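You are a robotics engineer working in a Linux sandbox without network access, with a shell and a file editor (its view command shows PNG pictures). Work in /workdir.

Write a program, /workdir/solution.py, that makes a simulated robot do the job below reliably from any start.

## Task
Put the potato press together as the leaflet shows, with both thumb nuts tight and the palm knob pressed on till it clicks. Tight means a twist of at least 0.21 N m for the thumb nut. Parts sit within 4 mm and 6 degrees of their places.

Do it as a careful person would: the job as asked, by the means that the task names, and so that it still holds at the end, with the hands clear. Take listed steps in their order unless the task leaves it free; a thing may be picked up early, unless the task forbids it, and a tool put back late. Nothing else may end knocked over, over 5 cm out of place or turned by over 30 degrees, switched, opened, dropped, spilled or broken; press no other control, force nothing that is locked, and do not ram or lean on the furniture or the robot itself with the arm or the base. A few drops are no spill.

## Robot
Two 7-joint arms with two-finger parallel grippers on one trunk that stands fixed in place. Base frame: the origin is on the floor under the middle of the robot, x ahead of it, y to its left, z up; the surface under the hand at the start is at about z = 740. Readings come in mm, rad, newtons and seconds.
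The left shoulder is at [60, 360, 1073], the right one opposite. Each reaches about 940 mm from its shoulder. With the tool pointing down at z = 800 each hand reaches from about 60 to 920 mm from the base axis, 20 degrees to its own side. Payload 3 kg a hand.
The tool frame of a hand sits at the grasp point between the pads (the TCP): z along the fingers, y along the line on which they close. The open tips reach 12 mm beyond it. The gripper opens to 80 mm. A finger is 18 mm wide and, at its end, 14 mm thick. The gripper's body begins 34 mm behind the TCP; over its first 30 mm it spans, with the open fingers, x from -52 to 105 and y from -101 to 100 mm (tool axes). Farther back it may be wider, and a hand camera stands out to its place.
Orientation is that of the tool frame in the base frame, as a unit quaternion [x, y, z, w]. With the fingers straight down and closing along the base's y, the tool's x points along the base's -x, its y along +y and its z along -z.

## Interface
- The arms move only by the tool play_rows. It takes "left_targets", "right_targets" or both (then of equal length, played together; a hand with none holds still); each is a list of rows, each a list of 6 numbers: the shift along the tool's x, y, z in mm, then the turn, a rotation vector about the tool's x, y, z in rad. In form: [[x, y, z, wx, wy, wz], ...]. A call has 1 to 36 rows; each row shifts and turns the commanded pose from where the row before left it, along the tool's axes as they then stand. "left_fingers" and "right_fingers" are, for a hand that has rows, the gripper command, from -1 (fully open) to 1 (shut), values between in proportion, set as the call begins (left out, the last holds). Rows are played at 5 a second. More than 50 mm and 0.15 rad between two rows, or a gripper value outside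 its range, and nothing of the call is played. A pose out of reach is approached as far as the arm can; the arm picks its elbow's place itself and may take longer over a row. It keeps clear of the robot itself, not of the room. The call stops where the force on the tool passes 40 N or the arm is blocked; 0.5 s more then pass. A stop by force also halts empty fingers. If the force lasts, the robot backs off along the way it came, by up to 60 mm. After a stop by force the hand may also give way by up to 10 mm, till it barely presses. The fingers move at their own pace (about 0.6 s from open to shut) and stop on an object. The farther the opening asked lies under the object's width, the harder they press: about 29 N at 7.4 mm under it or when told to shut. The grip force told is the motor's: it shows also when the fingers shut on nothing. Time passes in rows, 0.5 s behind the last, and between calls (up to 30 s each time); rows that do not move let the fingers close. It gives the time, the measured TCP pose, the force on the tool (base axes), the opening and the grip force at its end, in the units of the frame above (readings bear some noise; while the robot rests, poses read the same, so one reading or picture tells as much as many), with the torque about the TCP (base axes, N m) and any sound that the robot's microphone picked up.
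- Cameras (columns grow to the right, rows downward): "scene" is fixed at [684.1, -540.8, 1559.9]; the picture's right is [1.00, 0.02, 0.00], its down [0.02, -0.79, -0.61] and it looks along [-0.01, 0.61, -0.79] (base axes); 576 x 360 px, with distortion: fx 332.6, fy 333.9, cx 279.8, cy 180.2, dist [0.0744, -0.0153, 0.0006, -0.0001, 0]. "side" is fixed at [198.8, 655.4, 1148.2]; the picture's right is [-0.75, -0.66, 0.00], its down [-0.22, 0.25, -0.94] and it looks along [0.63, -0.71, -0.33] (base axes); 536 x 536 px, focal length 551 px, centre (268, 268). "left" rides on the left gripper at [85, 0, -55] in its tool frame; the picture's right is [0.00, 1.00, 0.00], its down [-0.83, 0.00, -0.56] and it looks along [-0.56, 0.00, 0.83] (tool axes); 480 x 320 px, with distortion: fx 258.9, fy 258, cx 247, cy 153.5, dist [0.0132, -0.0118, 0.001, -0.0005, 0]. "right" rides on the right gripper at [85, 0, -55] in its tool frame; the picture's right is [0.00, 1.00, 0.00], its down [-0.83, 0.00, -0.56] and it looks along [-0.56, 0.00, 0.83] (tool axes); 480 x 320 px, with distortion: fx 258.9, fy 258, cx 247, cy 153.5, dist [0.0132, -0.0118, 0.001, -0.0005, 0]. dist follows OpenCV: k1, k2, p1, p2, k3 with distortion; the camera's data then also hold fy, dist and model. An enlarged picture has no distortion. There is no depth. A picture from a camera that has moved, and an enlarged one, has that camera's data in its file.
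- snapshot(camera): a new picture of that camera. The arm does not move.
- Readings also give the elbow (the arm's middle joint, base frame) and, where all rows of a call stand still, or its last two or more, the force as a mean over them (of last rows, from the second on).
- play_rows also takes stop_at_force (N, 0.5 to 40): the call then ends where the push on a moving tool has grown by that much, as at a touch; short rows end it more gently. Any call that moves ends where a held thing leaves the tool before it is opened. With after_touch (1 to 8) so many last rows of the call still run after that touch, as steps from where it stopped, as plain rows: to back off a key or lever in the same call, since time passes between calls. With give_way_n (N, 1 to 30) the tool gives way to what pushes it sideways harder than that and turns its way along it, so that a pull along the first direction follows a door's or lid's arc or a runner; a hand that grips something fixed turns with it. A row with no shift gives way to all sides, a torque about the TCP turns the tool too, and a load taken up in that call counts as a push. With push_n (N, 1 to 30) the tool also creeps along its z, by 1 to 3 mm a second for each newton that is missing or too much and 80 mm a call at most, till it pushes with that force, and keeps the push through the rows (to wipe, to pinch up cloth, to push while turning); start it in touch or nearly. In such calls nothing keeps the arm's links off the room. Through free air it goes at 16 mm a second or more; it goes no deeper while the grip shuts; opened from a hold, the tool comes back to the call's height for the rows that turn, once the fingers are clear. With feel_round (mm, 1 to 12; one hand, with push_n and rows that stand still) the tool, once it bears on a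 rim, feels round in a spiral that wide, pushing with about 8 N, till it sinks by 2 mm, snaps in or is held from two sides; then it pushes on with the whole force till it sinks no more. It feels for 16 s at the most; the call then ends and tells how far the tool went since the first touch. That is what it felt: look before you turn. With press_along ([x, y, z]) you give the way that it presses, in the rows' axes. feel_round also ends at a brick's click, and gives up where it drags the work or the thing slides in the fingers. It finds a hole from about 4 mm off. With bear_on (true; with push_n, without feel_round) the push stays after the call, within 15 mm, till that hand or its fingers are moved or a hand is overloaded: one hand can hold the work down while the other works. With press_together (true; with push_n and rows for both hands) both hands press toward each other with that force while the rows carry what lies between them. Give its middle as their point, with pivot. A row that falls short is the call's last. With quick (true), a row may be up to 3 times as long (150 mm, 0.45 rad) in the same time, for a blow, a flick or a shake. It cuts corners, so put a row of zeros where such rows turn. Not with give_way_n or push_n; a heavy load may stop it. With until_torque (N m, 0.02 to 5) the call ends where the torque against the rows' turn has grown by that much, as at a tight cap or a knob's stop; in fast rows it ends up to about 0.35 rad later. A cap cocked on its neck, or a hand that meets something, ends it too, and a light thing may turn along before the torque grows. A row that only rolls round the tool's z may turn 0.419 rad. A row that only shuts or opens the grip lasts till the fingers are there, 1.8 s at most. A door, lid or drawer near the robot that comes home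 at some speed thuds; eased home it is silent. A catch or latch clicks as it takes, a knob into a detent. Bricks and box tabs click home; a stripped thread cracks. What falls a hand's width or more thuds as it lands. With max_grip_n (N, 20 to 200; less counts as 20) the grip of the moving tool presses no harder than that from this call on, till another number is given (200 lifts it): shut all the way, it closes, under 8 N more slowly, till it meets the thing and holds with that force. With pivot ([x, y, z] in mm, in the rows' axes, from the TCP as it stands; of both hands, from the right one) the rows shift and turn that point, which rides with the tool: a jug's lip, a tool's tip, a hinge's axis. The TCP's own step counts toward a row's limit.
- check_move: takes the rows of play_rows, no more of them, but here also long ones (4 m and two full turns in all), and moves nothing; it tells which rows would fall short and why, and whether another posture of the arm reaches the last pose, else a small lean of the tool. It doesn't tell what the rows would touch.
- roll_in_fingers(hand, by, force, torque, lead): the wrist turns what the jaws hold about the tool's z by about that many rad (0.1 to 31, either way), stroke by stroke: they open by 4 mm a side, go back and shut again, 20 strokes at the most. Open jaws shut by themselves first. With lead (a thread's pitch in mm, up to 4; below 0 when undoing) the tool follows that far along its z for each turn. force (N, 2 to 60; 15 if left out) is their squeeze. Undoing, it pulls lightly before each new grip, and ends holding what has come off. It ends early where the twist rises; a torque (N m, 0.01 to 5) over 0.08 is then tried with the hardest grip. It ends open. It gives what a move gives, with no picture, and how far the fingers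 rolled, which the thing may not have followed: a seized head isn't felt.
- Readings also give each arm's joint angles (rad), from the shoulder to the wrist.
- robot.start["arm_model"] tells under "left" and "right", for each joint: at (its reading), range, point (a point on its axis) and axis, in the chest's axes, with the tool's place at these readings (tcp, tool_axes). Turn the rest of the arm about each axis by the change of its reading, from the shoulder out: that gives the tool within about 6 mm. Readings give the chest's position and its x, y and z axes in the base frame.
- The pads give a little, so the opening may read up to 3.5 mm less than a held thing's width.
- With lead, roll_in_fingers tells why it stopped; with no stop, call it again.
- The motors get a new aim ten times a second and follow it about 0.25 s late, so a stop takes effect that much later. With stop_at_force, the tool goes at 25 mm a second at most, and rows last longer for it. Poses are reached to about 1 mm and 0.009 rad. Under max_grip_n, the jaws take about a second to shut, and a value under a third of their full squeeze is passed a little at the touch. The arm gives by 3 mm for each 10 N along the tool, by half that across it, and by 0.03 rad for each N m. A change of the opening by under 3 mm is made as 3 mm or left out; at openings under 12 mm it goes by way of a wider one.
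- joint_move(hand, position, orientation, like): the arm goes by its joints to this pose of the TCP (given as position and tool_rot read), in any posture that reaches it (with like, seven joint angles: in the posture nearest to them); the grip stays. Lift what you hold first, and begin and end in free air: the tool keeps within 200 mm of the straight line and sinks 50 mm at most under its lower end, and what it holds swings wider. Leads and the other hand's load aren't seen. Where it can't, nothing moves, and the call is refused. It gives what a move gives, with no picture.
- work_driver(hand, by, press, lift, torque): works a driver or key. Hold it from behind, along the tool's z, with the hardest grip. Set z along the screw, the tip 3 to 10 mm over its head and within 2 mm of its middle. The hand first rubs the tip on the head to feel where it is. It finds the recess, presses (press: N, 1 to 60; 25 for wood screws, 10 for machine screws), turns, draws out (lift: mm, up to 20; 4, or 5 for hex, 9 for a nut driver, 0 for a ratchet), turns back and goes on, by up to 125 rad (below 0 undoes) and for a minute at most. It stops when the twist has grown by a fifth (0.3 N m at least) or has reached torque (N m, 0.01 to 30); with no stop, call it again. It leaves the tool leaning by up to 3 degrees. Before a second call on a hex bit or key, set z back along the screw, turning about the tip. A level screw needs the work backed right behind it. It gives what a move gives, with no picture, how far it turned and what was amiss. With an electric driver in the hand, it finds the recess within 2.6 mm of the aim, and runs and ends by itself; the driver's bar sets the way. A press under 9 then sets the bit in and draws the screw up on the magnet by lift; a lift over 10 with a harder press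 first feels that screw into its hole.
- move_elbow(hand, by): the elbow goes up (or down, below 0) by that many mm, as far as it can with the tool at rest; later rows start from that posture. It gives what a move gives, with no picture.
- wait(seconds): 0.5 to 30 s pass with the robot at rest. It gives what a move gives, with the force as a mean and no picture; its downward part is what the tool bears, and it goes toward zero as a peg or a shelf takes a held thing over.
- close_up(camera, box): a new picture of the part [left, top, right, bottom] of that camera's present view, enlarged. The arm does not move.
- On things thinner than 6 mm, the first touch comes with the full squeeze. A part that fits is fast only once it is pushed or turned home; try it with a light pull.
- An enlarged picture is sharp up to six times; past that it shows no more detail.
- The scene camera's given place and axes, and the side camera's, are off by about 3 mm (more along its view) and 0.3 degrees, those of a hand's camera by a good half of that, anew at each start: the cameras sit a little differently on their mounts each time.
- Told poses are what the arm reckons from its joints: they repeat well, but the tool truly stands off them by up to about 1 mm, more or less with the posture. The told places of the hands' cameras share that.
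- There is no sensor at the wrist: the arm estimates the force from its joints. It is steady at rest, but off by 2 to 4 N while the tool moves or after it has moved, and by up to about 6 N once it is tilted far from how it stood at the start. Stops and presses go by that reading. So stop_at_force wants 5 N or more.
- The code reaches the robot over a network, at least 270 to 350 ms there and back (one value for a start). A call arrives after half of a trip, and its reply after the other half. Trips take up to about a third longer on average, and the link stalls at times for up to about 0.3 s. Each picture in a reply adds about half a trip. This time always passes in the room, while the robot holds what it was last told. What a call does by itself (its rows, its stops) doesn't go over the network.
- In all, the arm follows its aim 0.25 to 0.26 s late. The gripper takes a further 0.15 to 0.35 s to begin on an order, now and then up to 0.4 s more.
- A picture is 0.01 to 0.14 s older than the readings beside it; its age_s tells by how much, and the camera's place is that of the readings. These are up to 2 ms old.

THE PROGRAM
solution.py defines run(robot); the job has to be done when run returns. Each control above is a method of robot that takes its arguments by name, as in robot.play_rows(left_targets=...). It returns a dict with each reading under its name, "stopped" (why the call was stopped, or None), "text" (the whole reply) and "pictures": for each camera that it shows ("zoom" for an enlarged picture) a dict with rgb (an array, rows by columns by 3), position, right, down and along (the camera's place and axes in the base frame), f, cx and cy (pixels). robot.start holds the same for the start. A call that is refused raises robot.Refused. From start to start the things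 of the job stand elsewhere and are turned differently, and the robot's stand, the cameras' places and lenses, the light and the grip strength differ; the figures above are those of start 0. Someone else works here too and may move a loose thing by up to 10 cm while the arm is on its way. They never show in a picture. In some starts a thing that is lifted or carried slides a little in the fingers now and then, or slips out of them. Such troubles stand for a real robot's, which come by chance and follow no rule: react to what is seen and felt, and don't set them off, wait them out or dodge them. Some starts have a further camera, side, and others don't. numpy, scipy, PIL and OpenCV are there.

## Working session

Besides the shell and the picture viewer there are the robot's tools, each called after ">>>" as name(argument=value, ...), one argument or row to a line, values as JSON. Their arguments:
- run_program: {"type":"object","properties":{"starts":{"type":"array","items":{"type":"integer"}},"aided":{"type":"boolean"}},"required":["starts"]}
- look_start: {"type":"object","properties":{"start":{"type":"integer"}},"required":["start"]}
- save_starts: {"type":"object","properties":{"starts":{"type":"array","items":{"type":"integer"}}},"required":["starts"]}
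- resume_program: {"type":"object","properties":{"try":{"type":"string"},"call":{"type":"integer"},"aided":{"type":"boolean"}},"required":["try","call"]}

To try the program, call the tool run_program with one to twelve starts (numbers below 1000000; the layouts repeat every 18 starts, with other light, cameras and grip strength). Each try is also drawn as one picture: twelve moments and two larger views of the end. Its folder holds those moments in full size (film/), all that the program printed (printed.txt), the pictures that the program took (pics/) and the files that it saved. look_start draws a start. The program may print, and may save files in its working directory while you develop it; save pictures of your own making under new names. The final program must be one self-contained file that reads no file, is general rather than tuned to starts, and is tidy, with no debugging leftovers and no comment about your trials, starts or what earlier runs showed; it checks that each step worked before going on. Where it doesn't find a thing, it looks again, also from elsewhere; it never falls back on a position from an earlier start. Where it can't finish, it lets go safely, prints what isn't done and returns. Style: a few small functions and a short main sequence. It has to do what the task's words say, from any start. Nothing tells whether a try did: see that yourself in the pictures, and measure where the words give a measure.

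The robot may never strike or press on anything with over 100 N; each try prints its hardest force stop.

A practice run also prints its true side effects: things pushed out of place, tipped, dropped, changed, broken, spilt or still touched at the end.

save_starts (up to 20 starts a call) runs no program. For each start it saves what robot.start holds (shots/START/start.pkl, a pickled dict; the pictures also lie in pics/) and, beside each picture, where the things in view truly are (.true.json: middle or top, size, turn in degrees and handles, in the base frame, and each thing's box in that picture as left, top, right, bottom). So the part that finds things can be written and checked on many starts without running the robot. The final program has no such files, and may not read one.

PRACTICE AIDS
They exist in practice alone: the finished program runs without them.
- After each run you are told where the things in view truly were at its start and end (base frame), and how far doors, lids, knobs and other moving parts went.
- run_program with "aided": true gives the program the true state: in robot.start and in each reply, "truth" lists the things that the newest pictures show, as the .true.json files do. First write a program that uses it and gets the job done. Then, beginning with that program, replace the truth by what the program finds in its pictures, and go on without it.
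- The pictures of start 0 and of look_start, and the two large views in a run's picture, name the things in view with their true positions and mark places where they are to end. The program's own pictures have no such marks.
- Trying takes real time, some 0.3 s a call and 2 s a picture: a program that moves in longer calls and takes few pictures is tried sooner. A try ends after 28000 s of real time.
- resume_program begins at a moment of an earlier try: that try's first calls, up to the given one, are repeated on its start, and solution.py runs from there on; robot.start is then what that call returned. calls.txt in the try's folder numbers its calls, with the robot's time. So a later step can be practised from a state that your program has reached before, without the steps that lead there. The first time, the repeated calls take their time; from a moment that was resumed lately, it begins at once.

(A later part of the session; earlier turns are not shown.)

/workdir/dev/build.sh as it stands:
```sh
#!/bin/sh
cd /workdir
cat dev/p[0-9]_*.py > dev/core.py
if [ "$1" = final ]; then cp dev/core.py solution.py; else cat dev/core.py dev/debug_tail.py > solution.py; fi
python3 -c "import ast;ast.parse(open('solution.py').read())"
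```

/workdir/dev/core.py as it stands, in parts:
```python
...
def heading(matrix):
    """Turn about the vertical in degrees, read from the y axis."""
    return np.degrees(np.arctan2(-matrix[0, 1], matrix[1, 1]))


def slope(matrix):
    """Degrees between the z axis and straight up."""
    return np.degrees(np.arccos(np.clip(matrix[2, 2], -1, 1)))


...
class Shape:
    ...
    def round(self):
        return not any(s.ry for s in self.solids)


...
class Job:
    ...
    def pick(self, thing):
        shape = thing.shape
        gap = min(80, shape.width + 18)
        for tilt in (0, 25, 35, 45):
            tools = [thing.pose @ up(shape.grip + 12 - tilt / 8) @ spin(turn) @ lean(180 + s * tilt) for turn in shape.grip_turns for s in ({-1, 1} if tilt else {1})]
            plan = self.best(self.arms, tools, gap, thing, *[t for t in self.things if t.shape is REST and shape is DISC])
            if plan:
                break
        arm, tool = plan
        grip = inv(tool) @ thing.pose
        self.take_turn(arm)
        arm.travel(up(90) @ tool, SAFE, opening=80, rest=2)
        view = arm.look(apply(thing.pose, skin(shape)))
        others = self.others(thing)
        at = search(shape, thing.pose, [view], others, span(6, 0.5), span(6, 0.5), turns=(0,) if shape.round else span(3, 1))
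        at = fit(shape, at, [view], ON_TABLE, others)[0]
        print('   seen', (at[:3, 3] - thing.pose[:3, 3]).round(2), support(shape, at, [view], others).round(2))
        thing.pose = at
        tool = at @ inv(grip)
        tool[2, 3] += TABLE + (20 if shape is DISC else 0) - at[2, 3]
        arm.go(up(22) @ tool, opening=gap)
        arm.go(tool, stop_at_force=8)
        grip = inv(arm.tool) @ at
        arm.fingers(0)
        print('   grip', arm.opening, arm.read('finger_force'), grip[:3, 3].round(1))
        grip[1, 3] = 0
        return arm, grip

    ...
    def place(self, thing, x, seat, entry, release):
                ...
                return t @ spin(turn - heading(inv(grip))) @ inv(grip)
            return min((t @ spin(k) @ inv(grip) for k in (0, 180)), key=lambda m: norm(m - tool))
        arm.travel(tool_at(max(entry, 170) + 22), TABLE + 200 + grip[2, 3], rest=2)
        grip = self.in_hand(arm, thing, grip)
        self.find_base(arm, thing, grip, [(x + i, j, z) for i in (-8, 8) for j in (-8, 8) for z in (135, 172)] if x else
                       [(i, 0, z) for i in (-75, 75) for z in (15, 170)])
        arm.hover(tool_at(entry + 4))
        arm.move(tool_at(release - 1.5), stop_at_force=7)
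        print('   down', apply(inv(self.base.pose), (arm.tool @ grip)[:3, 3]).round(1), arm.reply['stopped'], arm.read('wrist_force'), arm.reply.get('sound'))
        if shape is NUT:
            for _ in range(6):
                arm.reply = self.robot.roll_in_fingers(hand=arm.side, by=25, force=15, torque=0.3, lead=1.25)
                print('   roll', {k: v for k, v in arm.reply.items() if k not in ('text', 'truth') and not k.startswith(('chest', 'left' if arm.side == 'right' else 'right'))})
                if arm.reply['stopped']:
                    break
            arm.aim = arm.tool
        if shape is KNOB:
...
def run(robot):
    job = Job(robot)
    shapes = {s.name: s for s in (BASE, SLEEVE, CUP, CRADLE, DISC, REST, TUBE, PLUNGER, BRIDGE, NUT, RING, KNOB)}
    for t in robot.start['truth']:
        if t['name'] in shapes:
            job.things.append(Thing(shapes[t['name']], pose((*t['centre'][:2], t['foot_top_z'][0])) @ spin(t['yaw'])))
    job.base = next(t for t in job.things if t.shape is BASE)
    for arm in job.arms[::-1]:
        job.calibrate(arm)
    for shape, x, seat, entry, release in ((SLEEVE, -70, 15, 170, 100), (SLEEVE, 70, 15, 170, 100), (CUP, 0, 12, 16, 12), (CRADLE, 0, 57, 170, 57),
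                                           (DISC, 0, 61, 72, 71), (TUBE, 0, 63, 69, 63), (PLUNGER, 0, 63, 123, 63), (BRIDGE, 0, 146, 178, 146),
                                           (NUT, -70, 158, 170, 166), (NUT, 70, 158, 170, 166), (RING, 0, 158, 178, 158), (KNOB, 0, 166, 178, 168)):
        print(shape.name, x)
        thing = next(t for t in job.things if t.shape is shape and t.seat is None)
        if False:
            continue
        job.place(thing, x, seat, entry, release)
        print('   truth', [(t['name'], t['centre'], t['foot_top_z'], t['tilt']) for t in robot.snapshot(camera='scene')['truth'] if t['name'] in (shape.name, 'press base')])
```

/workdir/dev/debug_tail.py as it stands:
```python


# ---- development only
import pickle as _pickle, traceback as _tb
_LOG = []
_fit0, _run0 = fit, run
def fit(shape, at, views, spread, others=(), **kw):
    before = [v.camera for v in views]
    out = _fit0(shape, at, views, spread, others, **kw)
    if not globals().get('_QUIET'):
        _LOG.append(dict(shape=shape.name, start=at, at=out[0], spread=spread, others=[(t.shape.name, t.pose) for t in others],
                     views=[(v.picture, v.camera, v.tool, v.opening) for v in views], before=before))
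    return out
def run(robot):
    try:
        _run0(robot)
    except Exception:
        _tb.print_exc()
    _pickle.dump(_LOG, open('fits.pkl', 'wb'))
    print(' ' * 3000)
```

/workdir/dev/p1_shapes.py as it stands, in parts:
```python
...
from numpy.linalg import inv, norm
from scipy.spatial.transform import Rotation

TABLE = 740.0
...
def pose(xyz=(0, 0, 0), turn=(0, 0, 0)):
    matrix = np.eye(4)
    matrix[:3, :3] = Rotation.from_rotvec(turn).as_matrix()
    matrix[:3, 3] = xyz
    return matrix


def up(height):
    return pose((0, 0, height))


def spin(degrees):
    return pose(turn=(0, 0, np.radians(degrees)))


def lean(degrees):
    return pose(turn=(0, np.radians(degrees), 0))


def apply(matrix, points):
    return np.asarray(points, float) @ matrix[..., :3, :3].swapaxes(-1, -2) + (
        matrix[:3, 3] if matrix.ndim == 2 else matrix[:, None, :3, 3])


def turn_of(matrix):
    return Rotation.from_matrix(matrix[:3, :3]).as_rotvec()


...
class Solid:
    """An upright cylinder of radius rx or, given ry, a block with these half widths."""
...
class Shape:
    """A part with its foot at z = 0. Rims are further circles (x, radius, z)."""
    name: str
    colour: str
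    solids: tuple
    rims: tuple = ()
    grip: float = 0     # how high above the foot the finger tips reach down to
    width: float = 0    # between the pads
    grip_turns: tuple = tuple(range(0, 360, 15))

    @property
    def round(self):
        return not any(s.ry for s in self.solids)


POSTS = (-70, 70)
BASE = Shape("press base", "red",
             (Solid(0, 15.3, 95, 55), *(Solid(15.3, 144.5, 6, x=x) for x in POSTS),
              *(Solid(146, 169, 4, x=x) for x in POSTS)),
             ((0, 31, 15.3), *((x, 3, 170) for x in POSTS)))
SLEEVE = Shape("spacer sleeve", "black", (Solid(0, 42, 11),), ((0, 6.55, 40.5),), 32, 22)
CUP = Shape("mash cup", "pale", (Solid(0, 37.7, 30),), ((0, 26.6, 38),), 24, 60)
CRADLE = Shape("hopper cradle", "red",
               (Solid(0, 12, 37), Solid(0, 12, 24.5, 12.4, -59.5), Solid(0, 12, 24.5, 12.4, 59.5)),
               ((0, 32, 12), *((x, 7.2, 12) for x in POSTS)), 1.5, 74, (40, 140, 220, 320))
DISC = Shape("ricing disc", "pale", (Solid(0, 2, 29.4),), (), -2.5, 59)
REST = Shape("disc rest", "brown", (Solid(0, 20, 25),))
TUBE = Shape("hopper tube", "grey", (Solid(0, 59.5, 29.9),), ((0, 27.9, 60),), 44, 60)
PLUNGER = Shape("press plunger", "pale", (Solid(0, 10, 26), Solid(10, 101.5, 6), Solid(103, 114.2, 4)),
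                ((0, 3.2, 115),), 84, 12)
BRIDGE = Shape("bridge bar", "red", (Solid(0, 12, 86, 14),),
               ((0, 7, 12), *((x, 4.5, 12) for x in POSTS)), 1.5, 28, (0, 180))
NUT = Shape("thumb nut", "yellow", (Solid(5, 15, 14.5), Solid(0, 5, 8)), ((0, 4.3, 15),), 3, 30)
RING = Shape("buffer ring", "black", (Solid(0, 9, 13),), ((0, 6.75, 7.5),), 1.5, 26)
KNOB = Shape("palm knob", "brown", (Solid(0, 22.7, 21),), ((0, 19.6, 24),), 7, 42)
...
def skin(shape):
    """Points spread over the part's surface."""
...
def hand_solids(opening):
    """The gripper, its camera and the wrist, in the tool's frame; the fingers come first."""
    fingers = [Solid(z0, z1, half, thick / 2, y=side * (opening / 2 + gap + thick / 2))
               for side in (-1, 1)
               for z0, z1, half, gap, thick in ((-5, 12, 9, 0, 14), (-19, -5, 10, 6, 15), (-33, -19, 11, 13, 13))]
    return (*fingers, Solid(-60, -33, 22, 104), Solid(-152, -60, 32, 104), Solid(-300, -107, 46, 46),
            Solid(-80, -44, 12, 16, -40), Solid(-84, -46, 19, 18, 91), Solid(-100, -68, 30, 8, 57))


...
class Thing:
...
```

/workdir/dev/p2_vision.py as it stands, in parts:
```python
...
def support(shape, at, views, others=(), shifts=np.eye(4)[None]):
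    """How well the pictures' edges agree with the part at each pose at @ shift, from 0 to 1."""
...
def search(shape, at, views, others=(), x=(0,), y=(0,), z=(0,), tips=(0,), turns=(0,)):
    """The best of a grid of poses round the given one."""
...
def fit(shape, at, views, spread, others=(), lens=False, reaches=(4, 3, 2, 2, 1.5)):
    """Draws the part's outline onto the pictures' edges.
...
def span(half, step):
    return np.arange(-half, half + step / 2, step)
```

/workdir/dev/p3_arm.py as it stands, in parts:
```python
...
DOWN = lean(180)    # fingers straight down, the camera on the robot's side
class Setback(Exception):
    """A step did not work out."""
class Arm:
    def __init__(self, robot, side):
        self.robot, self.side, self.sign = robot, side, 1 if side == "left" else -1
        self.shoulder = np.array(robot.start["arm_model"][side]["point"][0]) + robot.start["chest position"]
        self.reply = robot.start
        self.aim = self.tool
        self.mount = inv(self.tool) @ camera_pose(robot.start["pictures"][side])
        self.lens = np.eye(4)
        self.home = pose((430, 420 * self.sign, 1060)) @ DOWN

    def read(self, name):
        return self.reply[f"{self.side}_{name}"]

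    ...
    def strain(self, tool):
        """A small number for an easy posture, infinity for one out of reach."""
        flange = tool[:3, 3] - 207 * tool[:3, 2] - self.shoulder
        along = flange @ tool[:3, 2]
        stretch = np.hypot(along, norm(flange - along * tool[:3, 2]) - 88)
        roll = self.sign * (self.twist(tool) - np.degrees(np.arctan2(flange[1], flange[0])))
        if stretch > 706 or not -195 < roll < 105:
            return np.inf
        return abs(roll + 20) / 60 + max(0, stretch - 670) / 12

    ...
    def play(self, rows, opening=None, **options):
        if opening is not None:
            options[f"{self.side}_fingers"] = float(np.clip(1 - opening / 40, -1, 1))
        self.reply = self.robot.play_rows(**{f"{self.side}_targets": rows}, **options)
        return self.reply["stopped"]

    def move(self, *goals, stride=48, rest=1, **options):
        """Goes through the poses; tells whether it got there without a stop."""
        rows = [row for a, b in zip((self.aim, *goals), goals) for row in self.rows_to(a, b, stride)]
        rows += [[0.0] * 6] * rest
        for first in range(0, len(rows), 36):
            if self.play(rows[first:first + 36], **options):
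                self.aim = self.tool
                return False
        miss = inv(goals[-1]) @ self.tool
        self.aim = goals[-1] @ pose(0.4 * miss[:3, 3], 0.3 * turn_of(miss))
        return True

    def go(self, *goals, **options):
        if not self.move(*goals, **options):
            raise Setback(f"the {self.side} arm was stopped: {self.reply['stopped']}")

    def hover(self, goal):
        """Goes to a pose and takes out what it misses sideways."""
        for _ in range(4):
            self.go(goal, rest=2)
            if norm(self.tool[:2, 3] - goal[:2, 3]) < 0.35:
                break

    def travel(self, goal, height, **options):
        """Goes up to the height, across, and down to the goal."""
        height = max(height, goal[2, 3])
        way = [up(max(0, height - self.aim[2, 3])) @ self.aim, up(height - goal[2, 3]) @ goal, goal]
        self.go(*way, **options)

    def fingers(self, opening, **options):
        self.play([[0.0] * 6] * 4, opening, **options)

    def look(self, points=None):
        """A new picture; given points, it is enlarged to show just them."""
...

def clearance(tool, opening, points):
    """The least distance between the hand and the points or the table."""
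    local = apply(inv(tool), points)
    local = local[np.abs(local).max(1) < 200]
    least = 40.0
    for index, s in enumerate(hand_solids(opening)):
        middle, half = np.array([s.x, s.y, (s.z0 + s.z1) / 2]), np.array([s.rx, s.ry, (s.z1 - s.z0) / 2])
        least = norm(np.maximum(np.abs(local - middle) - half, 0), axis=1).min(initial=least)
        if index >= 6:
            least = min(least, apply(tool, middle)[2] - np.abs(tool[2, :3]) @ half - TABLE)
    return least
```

>>> run_program(
  starts=[2],
  aided=true,
)

```text
start 2: the program ran to its end; ended at 90 s after 42 calls; force stops 0; side effects: press sleeve1 is still touched; picture: runs/007_start2/film.png
truly, at the start (base frame, mm): press base middle [764.0, -66.0, 825.0], turned -93.0 degrees; mash cup middle [704.0, 145.0, 759.0], turned -137.0 degrees; spacer sleeve middle [555.0, 169.0, 761.0], turned 85.0 degrees; spacer sleeve middle [590.0, 337.0, 761.0], turned -8.0 degrees; hopper cradle middle [643.0, -5.0, 746.0], turned -84.0 degrees; ricing disc middle [636.0, 274.0, 761.0], turned -89.0 degrees; hopper tube middle [775.0, 275.0, 770.0], turned -105.0 degrees; press plunger middle [865.0, 259.0, 797.0], turned -65.0 degrees; bridge bar middle [555.0, -97.0, 746.0], turned -92.0 degrees; buffer ring middle [633.0, -225.0, 744.0], turned 39.0 degrees; thumb nut middle [620.0, -318.0, 747.0], turned -5.0 degrees; thumb nut middle [702.0, -214.0, 747.0], turned -65.0 degrees; palm knob middle [733.0, -304.0, 752.0], turned 96.0 degrees; disc rest middle [636.0, 274.0, 750.0], turned -89.0 degrees; rack rod middle [695.0, 413.0, 762.0], turned 0.0 degrees; rack rod middle [695.0, 446.0, 762.0], turned 0.0 degrees
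truly, at the end (base frame, mm): press base middle [764.0, -66.0, 825.0], turned -93.0 degrees; mash cup middle [704.0, 145.0, 759.0], turned -137.0 degrees; spacer sleeve middle [555.0, 169.0, 761.0], turned 85.0 degrees; spacer sleeve middle [589.0, 336.0, 761.0], turned -8.0 degrees; hopper cradle middle [643.0, -5.0, 746.0], turned -84.0 degrees; ricing disc middle [636.0, 274.0, 761.0], turned -89.0 degrees; hopper tube middle [775.0, 275.0, 770.0], turned -105.0 degrees; press plunger middle [865.0, 259.0, 797.0], turned -65.0 degrees; bridge bar middle [555.0, -97.0, 746.0], turned -92.0 degrees; buffer ring middle [633.0, -225.0, 744.0], turned 39.0 degrees; thumb nut middle [620.0, -318.0, 747.0], turned -5.0 degrees; thumb nut middle [702.0, -214.0, 747.0], turned -65.0 degrees; palm knob middle [733.0, -304.0, 752.0], turned 96.0 degrees; disc rest middle [636.0, 274.0, 750.0], turned -89.0 degrees; rack rod middle [695.0, 413.0, 762.0], turned 0.0 degrees; rack rod middle [695.0, 446.0, 762.0], turned 0.0 degrees
```

```bash
cd /workdir; cut -c1-700 $(ls -d runs/* | tail -1)/printed.txt | grep -v '^ *$'
```

```text
lens right [-0.72 -0.15 -1.12] [ 0.3 -2.8 -2. ] [763.84 -66.8  740.  ] -92.96
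lens left [-0.34  0.    0.36] [0.8 0.3 0.7] [763.21 -66.31 740.  ] -93.08
spacer sleeve -70
   plan left [555. 169. 784.] -35.0 room 40.0
   seen [-0.1  -0.12  0.04] [0.8]
   grip 0.0 21.1 [-42.5  49.9  26.4]
   plan left [738.1  35.  866. ] -47.0 room 40.0
   held [-39.44  -1.2   29.34] was [-42.47   0.    26.36] slope 0.2 [0.] 0.0
   base [762.91 -66.69 739.7 ] -93.12 0.02 [0.8]
   down [-73.3  -0.1  98.2] None [0.9, -0.6, 0.7] None
   let go {'stopped': None, 'time': 74.1, 'pictures': {}}
   check [-68.1   2.   20.9] 0.3 [0.07]
   truth [('press base', [764.0, -66.0, 825.0], [740.0, 910.0], 0), ('spacer sleeve', [555.0, 169.0, 761.0], [740.0, 782.0], 0), ('spacer sleeve', [590.0, 337.0, 761.0], [740.0, 782.0], 0)]
spacer sleeve 70
   plan left [590. 337. 784.] -38.0 room 38.0
   seen [-0.24 -0.34 -0.26] [0.86]
   grip 21.2 26.7 [-1.2  1.7 44.4]
Traceback (most recent call last):
  File "solution.py", line 647, in run
    _run0(robot)
    ~~~~~^^^^^^^
  File "solution.py", line 630, in run
    job.place(thing, x, seat, entry, release)
    ~~~~~~~~~^^^^^^^^^^^^^^^^^^^^^^^^^^^^^^^^
  File "solution.py", line 575, in place
    _, tool = self.best([arm], [self.base.pose @ pose((x, 0, release)) @ spin(t) @ inv(grip) for t in turns], gap, thing, *([self.base] if shape in (SLEEVE, NUT, BRIDGE) else []),
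    ^^^^^^^
TypeError: cannot unpack non-iterable NoneType object
```

View /workdir/runs/007_start2/film.png

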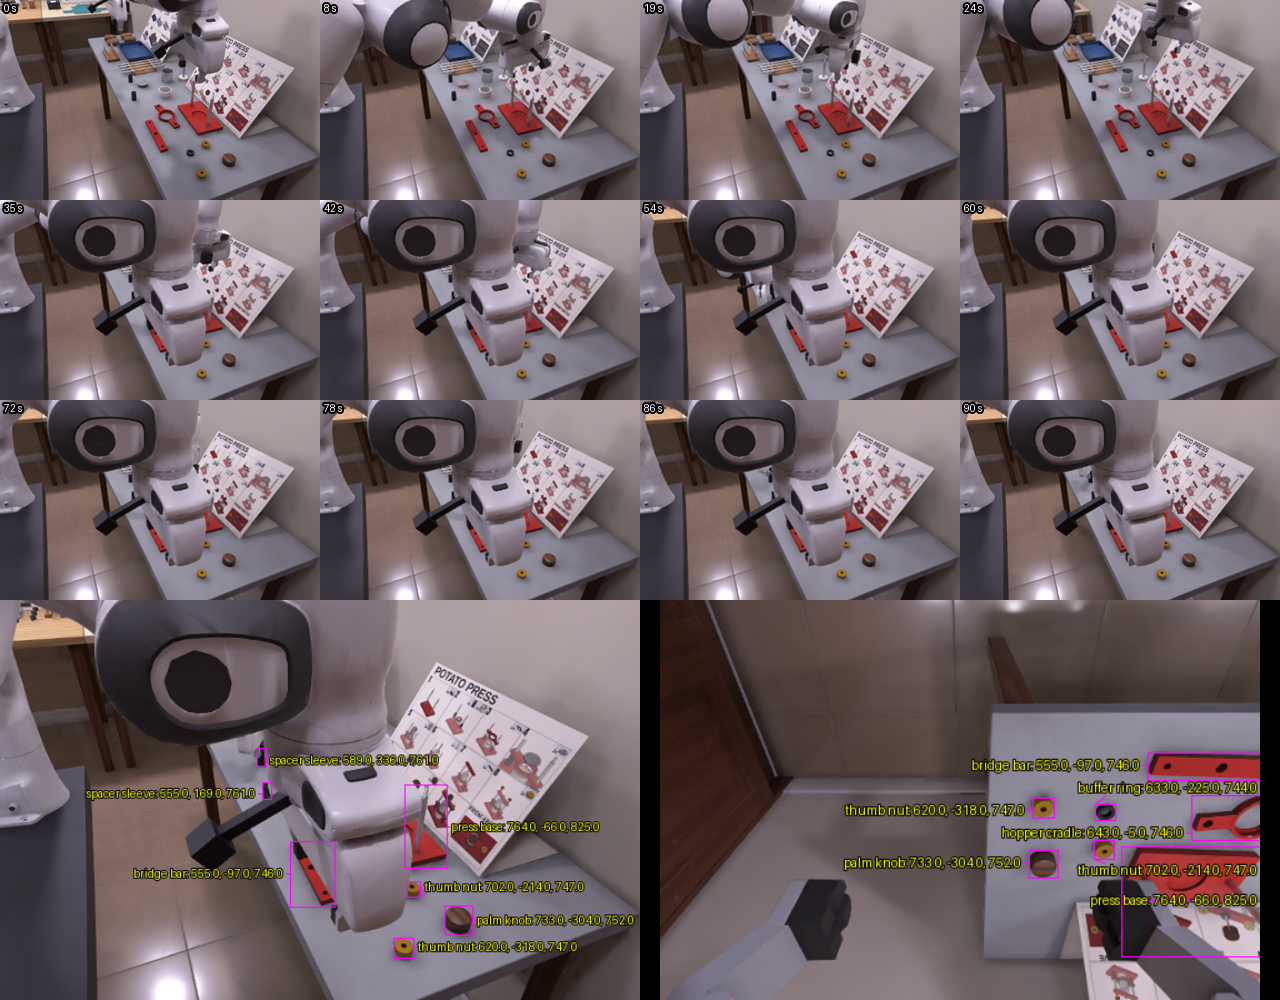

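```bash
cd /workdir; cat runs/007_start2/calls.txt | tr '\n' ';'; python3 - <<'E'
import pickle,sys; sys.path.insert(0,'dev')
from core import *
for f in pickle.load(open('runs/007_start2/fits.pkl','rb')):
    print(f['shape'],[(v[2][:3,3].round(1),heading(v[2]).round(1),(180-slope(v[2])).round(1)) for v in f['views']])
E
```

```text
1 2.7 s play_rows;2 8.4 s play_rows;3 8.8 s snapshot;4 13.6 s play_rows;5 14.0 s snapshot;6 18.8 s play_rows;7 19.3 s snapshot;8 24.5 s play_rows;9 24.8 s snapshot;10 29.8 s play_rows;11 34.5 s play_rows;12 34.8 s snapshot;13 38.3 s play_rows;14 38.6 s snapshot;15 42.2 s play_rows;16 42.5 s snapshot;17 43.8 s play_rows;18 44.1 s snapshot;19 48.7 s play_rows;20 49.1 s close_up;21 51.0 s play_rows;22 53.8 s play_rows;23 56.0 s play_rows;24 60.4 s play_rows;25 60.7 s close_up;26 61.2 s snapshot;27 61.9 s close_up;28 63.6 s play_rows;29 65.1 s play_rows;30 66.5 s play_rows;31 67.9 s play_rows;32 72.0 s play_rows;33 74.1 s play_rows;34 76.2 s play_rows;35 78.5 s play_rows;36 78.8 s close_up;37 79.4 s snapshot;38 83.8 s play_rows;39 84.2 s close_up;40 86.1 s play_rows;41 88.0 s play_rows;42 90.2 s play_rows;press base [(array([748.5, -67. , 965. ]), np.float64(99.8), np.float64(0.2)), (array([749. , -65.3, 965.2]), np.float64(25.3), np.float64(0.3)), (array([750.1, -66.2, 965.7]), np.float64(-50.0), np.float64(0.2)), (array([ 748.9,  -65.5, 1060.1]), np.float64(25.1), np.float64(0.1))]
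press base [(array([743.1, -56.8, 967. ]), np.float64(-98.0), np.float64(0.2)), (array([744. , -58.7, 966.1]), np.float64(-38.5), np.float64(0.3)), (array([742.6, -60.4, 965.7]), np.float64(20.1), np.float64(0.4)), (array([741.7, -59.8, 977.4]), np.float64(20.1), np.float64(0.5))]
spacer sleeve [(array([457.4,  39. , 822.7]), np.float64(-3.3), np.float64(0.2))]
spacer sleeve [(array([722.8,  56.7, 947.4]), np.float64(-36.6), np.float64(0.6))]
press base [(array([722.8,  56.7, 947.5]), np.float64(-36.6), np.float64(0.6)), (array([722.8,  56.7, 947.5]), np.float64(-36.6), np.float64(0.6))]
spacer sleeve [(array([739.8,  35.2, 964.5]), np.float64(-45.8), np.float64(0.6))]
spacer sleeve [(array([584.9, 335.8, 874.2]), np.float64(-37.4), np.float64(0.1))]
```

```bash
cd /workdir; python3 - <<'E'
import re
s=open('dev/p1_shapes.py').read()
s=s.replace('''    grip_turns: tuple = tuple(range(0, 360, 15))

    @property
    def round(self):
        return not any(s.ry for s in self.solids)
''','''    grip_turns: tuple = (0,)

    @property
    def round(self):
        return not any(s.ry for s in self.solids)

    @property
    def spins(self):
        """The turns about its axis that leave the part looking the same."""
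        return [spin(angle) for angle in range(0, 360, 10 if self.round else 180)]
''').replace("1.5, 74, (40, 140, 220, 320))","1.5, 74, (40, -40))").replace("1.5, 28, (0, 180))","1.5, 28)")
s=s.replace("Solid(-60, -33, 22, 104)","Solid(-60, -33, 23, 104)")
open('dev/p1_shapes.py','w').write(s)
s=open('dev/p3_arm.py').read()
s=s.replace("stretch > 706","stretch > 712")
s=s.replace('''        miss = inv(goals[-1]) @ self.tool
        self.aim = goals[-1] @ pose(0.4 * miss[:3, 3], 0.3 * turn_of(miss))
        return True
''','''        miss = inv(goals[-1]) @ self.tool
        if norm(miss[:3, 3]) > 4 or norm(turn_of(miss)) > 0.04:
            print('   SHORT', goals[-1][:3, 3].round(1), miss[:3, 3].round(1), turn_of(miss).round(3))
            self.aim = self.tool
            return False
        self.aim = goals[-1] @ pose(0.4 * miss[:3, 3], 0.3 * turn_of(miss))
        return True
''')
s=s[:s.index('def clearance')]+'''def clearance(tool, opening, points, fingers=True):
    """The least distance between the hand and the points or the table."""
    local = apply(inv(tool), points)
    local = local[np.abs(local).max(1) < 170]
    least = 30.0
    for index, s in enumerate(hand_solids(opening)):
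        middle, half = np.array([s.x, s.y, (s.z0 + s.z1) / 2]), np.array([s.rx, s.ry, (s.z1 - s.z0) / 2])
        if fingers or index >= 6:
            least = norm(np.maximum(np.abs(local - middle) - half, 0), axis=1).min(initial=least)
        if index >= 6:
            least = min(least, apply(tool, middle)[2] - np.abs(tool[2, :3]) @ half - TABLE)
    return least
'''
open('dev/p3_arm.py','w').write(s)
E
cat > dev/p4_job.py <<'E'


# ---------------------------------------------------------------- the job

ON_TABLE = (5, 5, 0.5, 1e-4, 1e-4, 0.1)
SAFE = TABLE + 225
TILTS = (0, 10, -10, 20, -20, 30, -30, 42, -42)


@dataclass(frozen=True)
class Step:
    """Where a part goes on the base: x along it, then heights of the part's foot."""
    shape: Shape
    x: float
    seat: float
    entry: float
    let_go: tuple
    tilts: tuple = TILTS[:7]


STEPS = (*(Step(SLEEVE, x, 15.3, 170, (45, 55, 70, 85, 105), TILTS) for x in POSTS),
         Step(CUP, 0, 12, 16, (12,)),
         Step(CRADLE, 0, 57, 170, (57,)),
         Step(DISC, 0, 61, 74, (71,)),
         Step(TUBE, 0, 63, 69, (63,)),
         Step(PLUNGER, 0, 63, 123, (63,)),
         Step(BRIDGE, 0, 146, 178, (146,)),
         *(Step(NUT, x, 158, 170, (166,), (0,)) for x in POSTS),
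         Step(RING, 0, 158, 178, (158,)),
         Step(KNOB, 0, 166, 178, (168,), TILTS[:5]))


def holds(shape, tilts):
    """Ways to hold a part: the tool's pose in the part's frame, and a cost for the tilt."""
    for tilt, turn in product(tilts, shape.grip_turns):
        height = shape.grip + 8.5 + (0 if shape is DISC else min(abs(tilt) / 7, 3))
        yield up(height) @ spin(turn) @ lean(180 + tilt) @ up(-3.5), abs(tilt) / 8


def gap(shape):
    return min(80, shape.width + 18)


def best_spin(arm, shape, at, hold, points, rise=90, fingers=True):
    """The easiest way to have the part at this pose: its cost and the part's spin."""
    options = [(np.inf, None)]
    for turn in shape.spins:
        tool = at @ turn @ hold
        strain = max(arm.strain(tool), arm.strain(up(rise) @ tool))
        if strain < min(cost for cost, _ in options):
            room = clearance(tool, gap(shape), points, fingers)
            if room > 3:
                options.append((strain + 40 / room, turn))
    return min(options, key=lambda option: option[0])


class Job:
    def __init__(self, robot):
        self.robot = robot
        self.arms = [Arm(robot, "left"), Arm(robot, "right")]
        self.things = []
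        self.base = None

    def others(self, *leave_out):
        return [t for t in self.things if t not in leave_out]

    def obstacles(self, thing):
        return np.concatenate([apply(t.pose, skin(t.shape)) for t in self.others(thing)
                               if not (thing.shape is DISC and t.shape is REST)])

    def take_turn(self, arm):
        for other in self.arms:
            if other is not arm and norm(other.aim[:3, 3] - other.home[:3, 3]) > 20:
                other.travel(other.home, SAFE)

    def set_base(self, at):
        self.base.pose = at
        for thing in self.things:
            if thing.seat is not None:
                thing.pose = at @ thing.seat

    def calibrate(self, arm):
        self.take_turn(arm)
        base, views = self.base, []
        out = base.pose[:2, 3] - arm.shoulder[:2]
        facing = pose(base.pose[:3, 3], (0, 0, np.arctan2(out[1], out[0])))
        for back, height, turn in ((60, 225, -80), (60, 225, 0), (60, 225, 80), (130, 310, 0)):
            arm.travel(facing @ pose((-back, 0, height)) @ spin(turn) @ DOWN, SAFE, rest=3, opening=80)
            views.append(arm.look())
        at = search(BASE, base.pose, views, x=span(6, 1.5), y=span(6, 1.5), turns=span(3, 1.5))
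        at, lens = fit(BASE, at, views, (5, 5, 0.01, 1e-4, 1e-4, 0.1), lens=True, reaches=(10, 8, 6, 4, 3, 2, 2, 1.5))
        arm.lens = arm.lens @ lens
        print('lens', arm.side, lens[:3, 3].round(2), (turn_of(lens) * 1e3).round(1), at[:3, 3].round(2), heading(at).round(2))
        self.set_base(at)

    def plan(self, thing, start, goals, tilts, rise, fingers):
        """The cheapest (cost, arm, hold, start pose, goal pose) that takes a thing to one of the goals."""
        shape, points, plans = thing.shape, self.obstacles(thing), [(np.inf,)]
        for arm, (hold, cost) in product(self.arms, holds(shape, tilts)):
            there, first = best_spin(arm, shape, start, hold, points)
            for goal, extra in goals if there < np.inf else ():
                here, last = best_spin(arm, shape, goal, hold, points, rise, fingers)
                if here < np.inf:
                    plans.append((cost + there + here + extra, arm, hold, start @ first, goal @ last))
                    break
        return min(plans, key=lambda plan: plan[0])

    def plan_step(self, thing, start, step):
        goals = [(self.base.pose @ pose((step.x, 0, z)), (z - step.let_go[0]) / 6) for z in step.let_go]
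        return self.plan(thing, start, goals, step.tilts, 195 - step.let_go[-1], False)

    def free_spots(self, thing):
        """Places on the table between the arms, the roomiest first."""
        points = self.obstacles(thing)[:, :2]
        tree, spots = cKDTree(points), []
        for x, y, turn in product(range(540, 701, 20), range(-160, 161, 20), (0,) if thing.shape.round else (90,)):
            spot = pose((x, y, TABLE)) @ spin(turn)
            room = tree.query(apply(spot, skin(thing.shape))[:, :2])[0].min()
            if room > 12:
                spots.append((min(room, 60) - abs(y) / 8, spot))
        return [spot for _, spot in sorted(spots, key=lambda s: -s[0])]

    def bring_nearer(self, thing, step):
        for spot in self.free_spots(thing)[:25]:
            if self.plan_step(thing, spot, step)[0] < np.inf:
                plan = self.plan(thing, thing.pose, [(spot, 0)], TILTS, 90, True)
                if plan[0] < np.inf:
                    break
        else:
            raise Setback(f"no hand can take the {thing.shape.name}")
        _, arm, hold, start, goal = plan
        print('   relay', spot[:3, 3])
        hold = self.pick(thing, arm, hold, start)
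        arm.travel(up(25) @ goal @ hold, self.carry_height(thing, hold), rest=2)
        hold = self.in_hand(arm, thing, hold)
        arm.move(up(-2) @ goal @ hold, stop_at_force=6)
        thing.pose = goal
        arm.fingers(gap(thing.shape))
        arm.go(up(90) @ arm.aim)

    def carry_height(self, thing, hold):
        return TABLE + 200 + hold[2, 3]

    def pick(self, thing, arm, hold, start):
        shape = thing.shape
        tool = start @ hold
        print('   pick', arm.side, tool[:3, 3].round(1), heading(tool).round(), 'tilt', np.degrees(np.arcsin(hold[2, 0])).round())
        self.take_turn(arm)
        arm.travel(up(90) @ tool, SAFE, opening=80, rest=2)
        view = arm.look(apply(start, skin(shape)))
        others = self.others(thing)
        at = search(shape, start, [view], others, span(6, 0.5), span(6, 0.5), turns=(0,) if shape.round else span(3, 1))
        at = fit(shape, at, [view], ON_TABLE, others)[0]
        print('   seen', (at[:3, 3] - thing.pose[:3, 3]).round(2), support(shape, at, [view], others).round(2))
        at[2, 3] = start[2, 3]
        thing.pose = at
        arm.go(up(22) @ at @ hold, opening=gap(shape))
        arm.go(at @ hold, stop_at_force=8)
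        arm.fingers(0)
        grip = inv(arm.tool) @ at
        print('   grip', arm.opening, arm.read('finger_force'), grip[:3, 3].round(1))
        grip[1, 3] = 0
        return inv(grip)

    def in_hand(self, arm, thing, hold):
        shape = thing.shape
        view = arm.look(apply(arm.tool @ inv(hold), skin(shape)))
        at = view.tool @ inv(hold)
        at = search(shape, at, [view], (), span(3, 0.4), span(1.2, 0.4), span(3, 0.4))
        at = fit(shape, at, [view], (2, 1, 2, 0.01, 0.02, 0.05 if not shape.round else 1e-4))[0]
        moved = inv(view.tool @ inv(hold)) @ at
        print('   held', moved[:3, 3].round(2), np.degrees(turn_of(moved)).round(1), support(shape, at, [view]).round(2), arm.opening)
        return inv(at) @ view.tool

    def find_base(self, arm, thing, hold, points):
        base = self.base
        thing.pose = arm.tool @ inv(hold)
        views = [arm.look(), arm.look(apply(base.pose, points))]
        others = self.others(base)
        at = search(BASE, base.pose, views[:1], others, span(3, 1), span(3, 1), turns=span(2, 1))
        at = fit(BASE, at, views, (3, 3, 0.5, 0.002, 0.002, 0.05), others)[0]
        print('   base', at[:3, 3].round(2), heading(at).round(2), slope(at).round(2), support(BASE, at, views, others).round(2))
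        self.set_base(at)

    def place(self, thing, step):
        shape, x = thing.shape, step.x
        plan = self.plan_step(thing, thing.pose, step)
        if plan[0] == np.inf:
            self.bring_nearer(thing, step)
            plan = self.plan_step(thing, thing.pose, step)
        _, arm, hold, start, goal = plan
        goal = inv(self.base.pose) @ goal
        hold = self.pick(thing, arm, hold, start)

        def tool_at(z):
            return self.base.pose @ up(z - goal[2, 3]) @ goal @ hold
        print('   to', tool_at(goal[2, 3])[:3, 3].round(), heading(tool_at(0)).round(), goal[2, 3].round())
        arm.travel(tool_at(max(step.entry + 15, 190 - hold[2, 3] if not x else 0)), self.carry_height(thing, hold), rest=2)
        hold = self.in_hand(arm, thing, hold)
        self.find_base(arm, thing, hold, [(x + i, j, z) for i in (-8, 8) for j in (-8, 8) for z in (135, 172)] if x else
                       [(i, 0, z) for i in (-75, 75) for z in (15, 170)])
        arm.hover(tool_at(step.entry + 4))
        arm.move(tool_at(goal[2, 3] - 1.5), stop_at_force=7)
        print('   down', apply(inv(self.base.pose), (arm.tool @ inv(hold))[:3, 3]).round(1), arm.reply['stopped'], arm.read('wrist_force'), extra(arm.reply))
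        if shape is NUT:
            for _ in range(6):
                arm.reply = self.robot.roll_in_fingers(hand=arm.side, by=25, force=15, torque=0.3, lead=1.25)
                print('   roll', arm.read('position'), arm.read('ft_torque'), arm.opening, extra(arm.reply))
                if arm.reply['stopped']:
                    break
            arm.aim = arm.tool
        if shape is KNOB:
            arm.play([[0.0] * 6] * 15, push_n=28, press_along=(-arm.tool[2, :3]).tolist())
            print('   push', arm.read('position'), arm.read('wrist_force'), extra(arm.reply))
            arm.aim = arm.tool
        arm.fingers(min(80, shape.width + 10))
        print('   let go', extra(arm.reply))
        thing.seat = pose((x, 0, step.seat))
        self.set_base(self.base.pose)
        arm.go(up(max(40, SAFE - arm.aim[2, 3])) @ arm.aim, rest=2)
        arm.fingers(80)
        view = arm.look(apply(thing.pose, skin(shape)))
        at = search(shape, thing.pose, [view], self.others(thing), span(2, 0.5), span(2, 0.5), span(8, 0.5))
        at = fit(shape, at, [view], (1, 1, 3, 0.03, 0.03, 0.03), self.others(thing))[0]
        print('   check', apply(inv(self.base.pose), at[:3, 3]).round(1), slope(at).round(1), support(shape, at, [view], self.others(thing)).round(2))


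def extra(reply):
    return {k: v for k, v in reply.items() if v and k not in ('text', 'truth', 'pictures') and not k.startswith(('chest', 'left_', 'right_', 'left j', 'right j'))}


def run(robot):
    job = Job(robot)
    shapes = {s.name: s for s in (BASE, SLEEVE, CUP, CRADLE, DISC, REST, TUBE, PLUNGER, BRIDGE, NUT, RING, KNOB)}
    for t in robot.start['truth']:
        if t['name'] in shapes:
            job.things.append(Thing(shapes[t['name']], pose((*t['centre'][:2], t['foot_top_z'][0])) @ spin(t['yaw'])))
    job.base = next(t for t in job.things if t.shape is BASE)
    for arm in job.arms[::-1]:
        job.calibrate(arm)
    for step in STEPS:
        print(step.shape.name, step.x)
        thing = next(t for t in job.things if t.shape is step.shape and t.seat is None)
        job.place(thing, step)
        print('   truth', [(t['name'], t['centre'], t['foot_top_z'], t['tilt']) for t in robot.snapshot(camera='side')['truth'] if t['name'] in (step.shape.name, 'press base')])
E
sed -i 's/^from scipy.spatial.transform import Rotation/from scipy.spatial import cKDTree\nfrom scipy.spatial.transform import Rotation/' dev/p1_shapes.py; dev/build.sh
cat > dev/last.sh <<'E'
#!/bin/sh
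# print the log of the newest run (or of the run given)
d=${1:-$(ls -d /workdir/runs/* | tail -1)}
cut -c1-${W:-330} $d/printed.txt | grep -v '^ *$'
E
chmod +x dev/last.sh
```

```text
(no output)
```

>>> run_program(
  starts=[2],
  aided=true,
)

```text
start 2: the program ran to its end; ended at 846 s after 255 calls; force stops 0; side effects: none; picture: runs/008_start2/film.png
truly, at the start (base frame, mm): press base middle [764.0, -66.0, 825.0], turned -93.0 degrees; mash cup middle [704.0, 145.0, 759.0], turned -137.0 degrees; spacer sleeve middle [555.0, 169.0, 761.0], turned 85.0 degrees; spacer sleeve middle [590.0, 337.0, 761.0], turned -8.0 degrees; hopper cradle middle [643.0, -5.0, 746.0], turned -84.0 degrees; ricing disc middle [636.0, 274.0, 761.0], turned -89.0 degrees; hopper tube middle [775.0, 275.0, 770.0], turned -105.0 degrees; press plunger middle [865.0, 259.0, 797.0], turned -65.0 degrees; bridge bar middle [555.0, -97.0, 746.0], turned -92.0 degrees; buffer ring middle [633.0, -225.0, 744.0], turned 39.0 degrees; thumb nut middle [620.0, -318.0, 747.0], turned -5.0 degrees; thumb nut middle [702.0, -214.0, 747.0], turned -65.0 degrees; palm knob middle [733.0, -304.0, 752.0], turned 96.0 degrees; disc rest middle [636.0, 274.0, 750.0], turned -89.0 degrees; rack rod middle [695.0, 413.0, 762.0], turned 0.0 degrees; rack rod middle [695.0, 446.0, 762.0], turned 0.0 degrees
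truly, at the end (base frame, mm): press base middle [764.0, -66.0, 825.0], turned -93.0 degrees; mash cup middle [764.0, -66.0, 769.0], turned -134.0 degrees; spacer sleeve middle [768.0, 3.0, 777.0], turned 76.0 degrees; spacer sleeve middle [761.0, -136.0, 777.0], turned -32.0 degrees; hopper cradle middle [765.0, -66.0, 804.0], turned 87.0 degrees; ricing disc middle [765.0, -67.0, 802.0], turned -123.0 degrees; hopper tube middle [664.0, -73.0, 770.0], turned 47.0 degrees; press plunger middle [606.0, -26.0, 777.0], turned -132.0 degrees; bridge bar middle [609.0, -64.0, 746.0], turned -70.0 degrees; buffer ring middle [761.0, -68.0, 808.0], turned 62.0 degrees; thumb nut middle [767.0, 4.0, 905.0], turned 6.0 degrees; thumb nut middle [760.0, -136.0, 905.0], turned -88.0 degrees; palm knob middle [762.0, -66.0, 824.0], turned 119.0 degrees; press leaflet middle [936.0, -20.0, 873.0], turned -90.0 degrees; rack rod middle [695.0, 413.0, 762.0], turned 0.0 degrees; rack rod middle [695.0, 446.0, 762.0], turned 0.0 degrees
```

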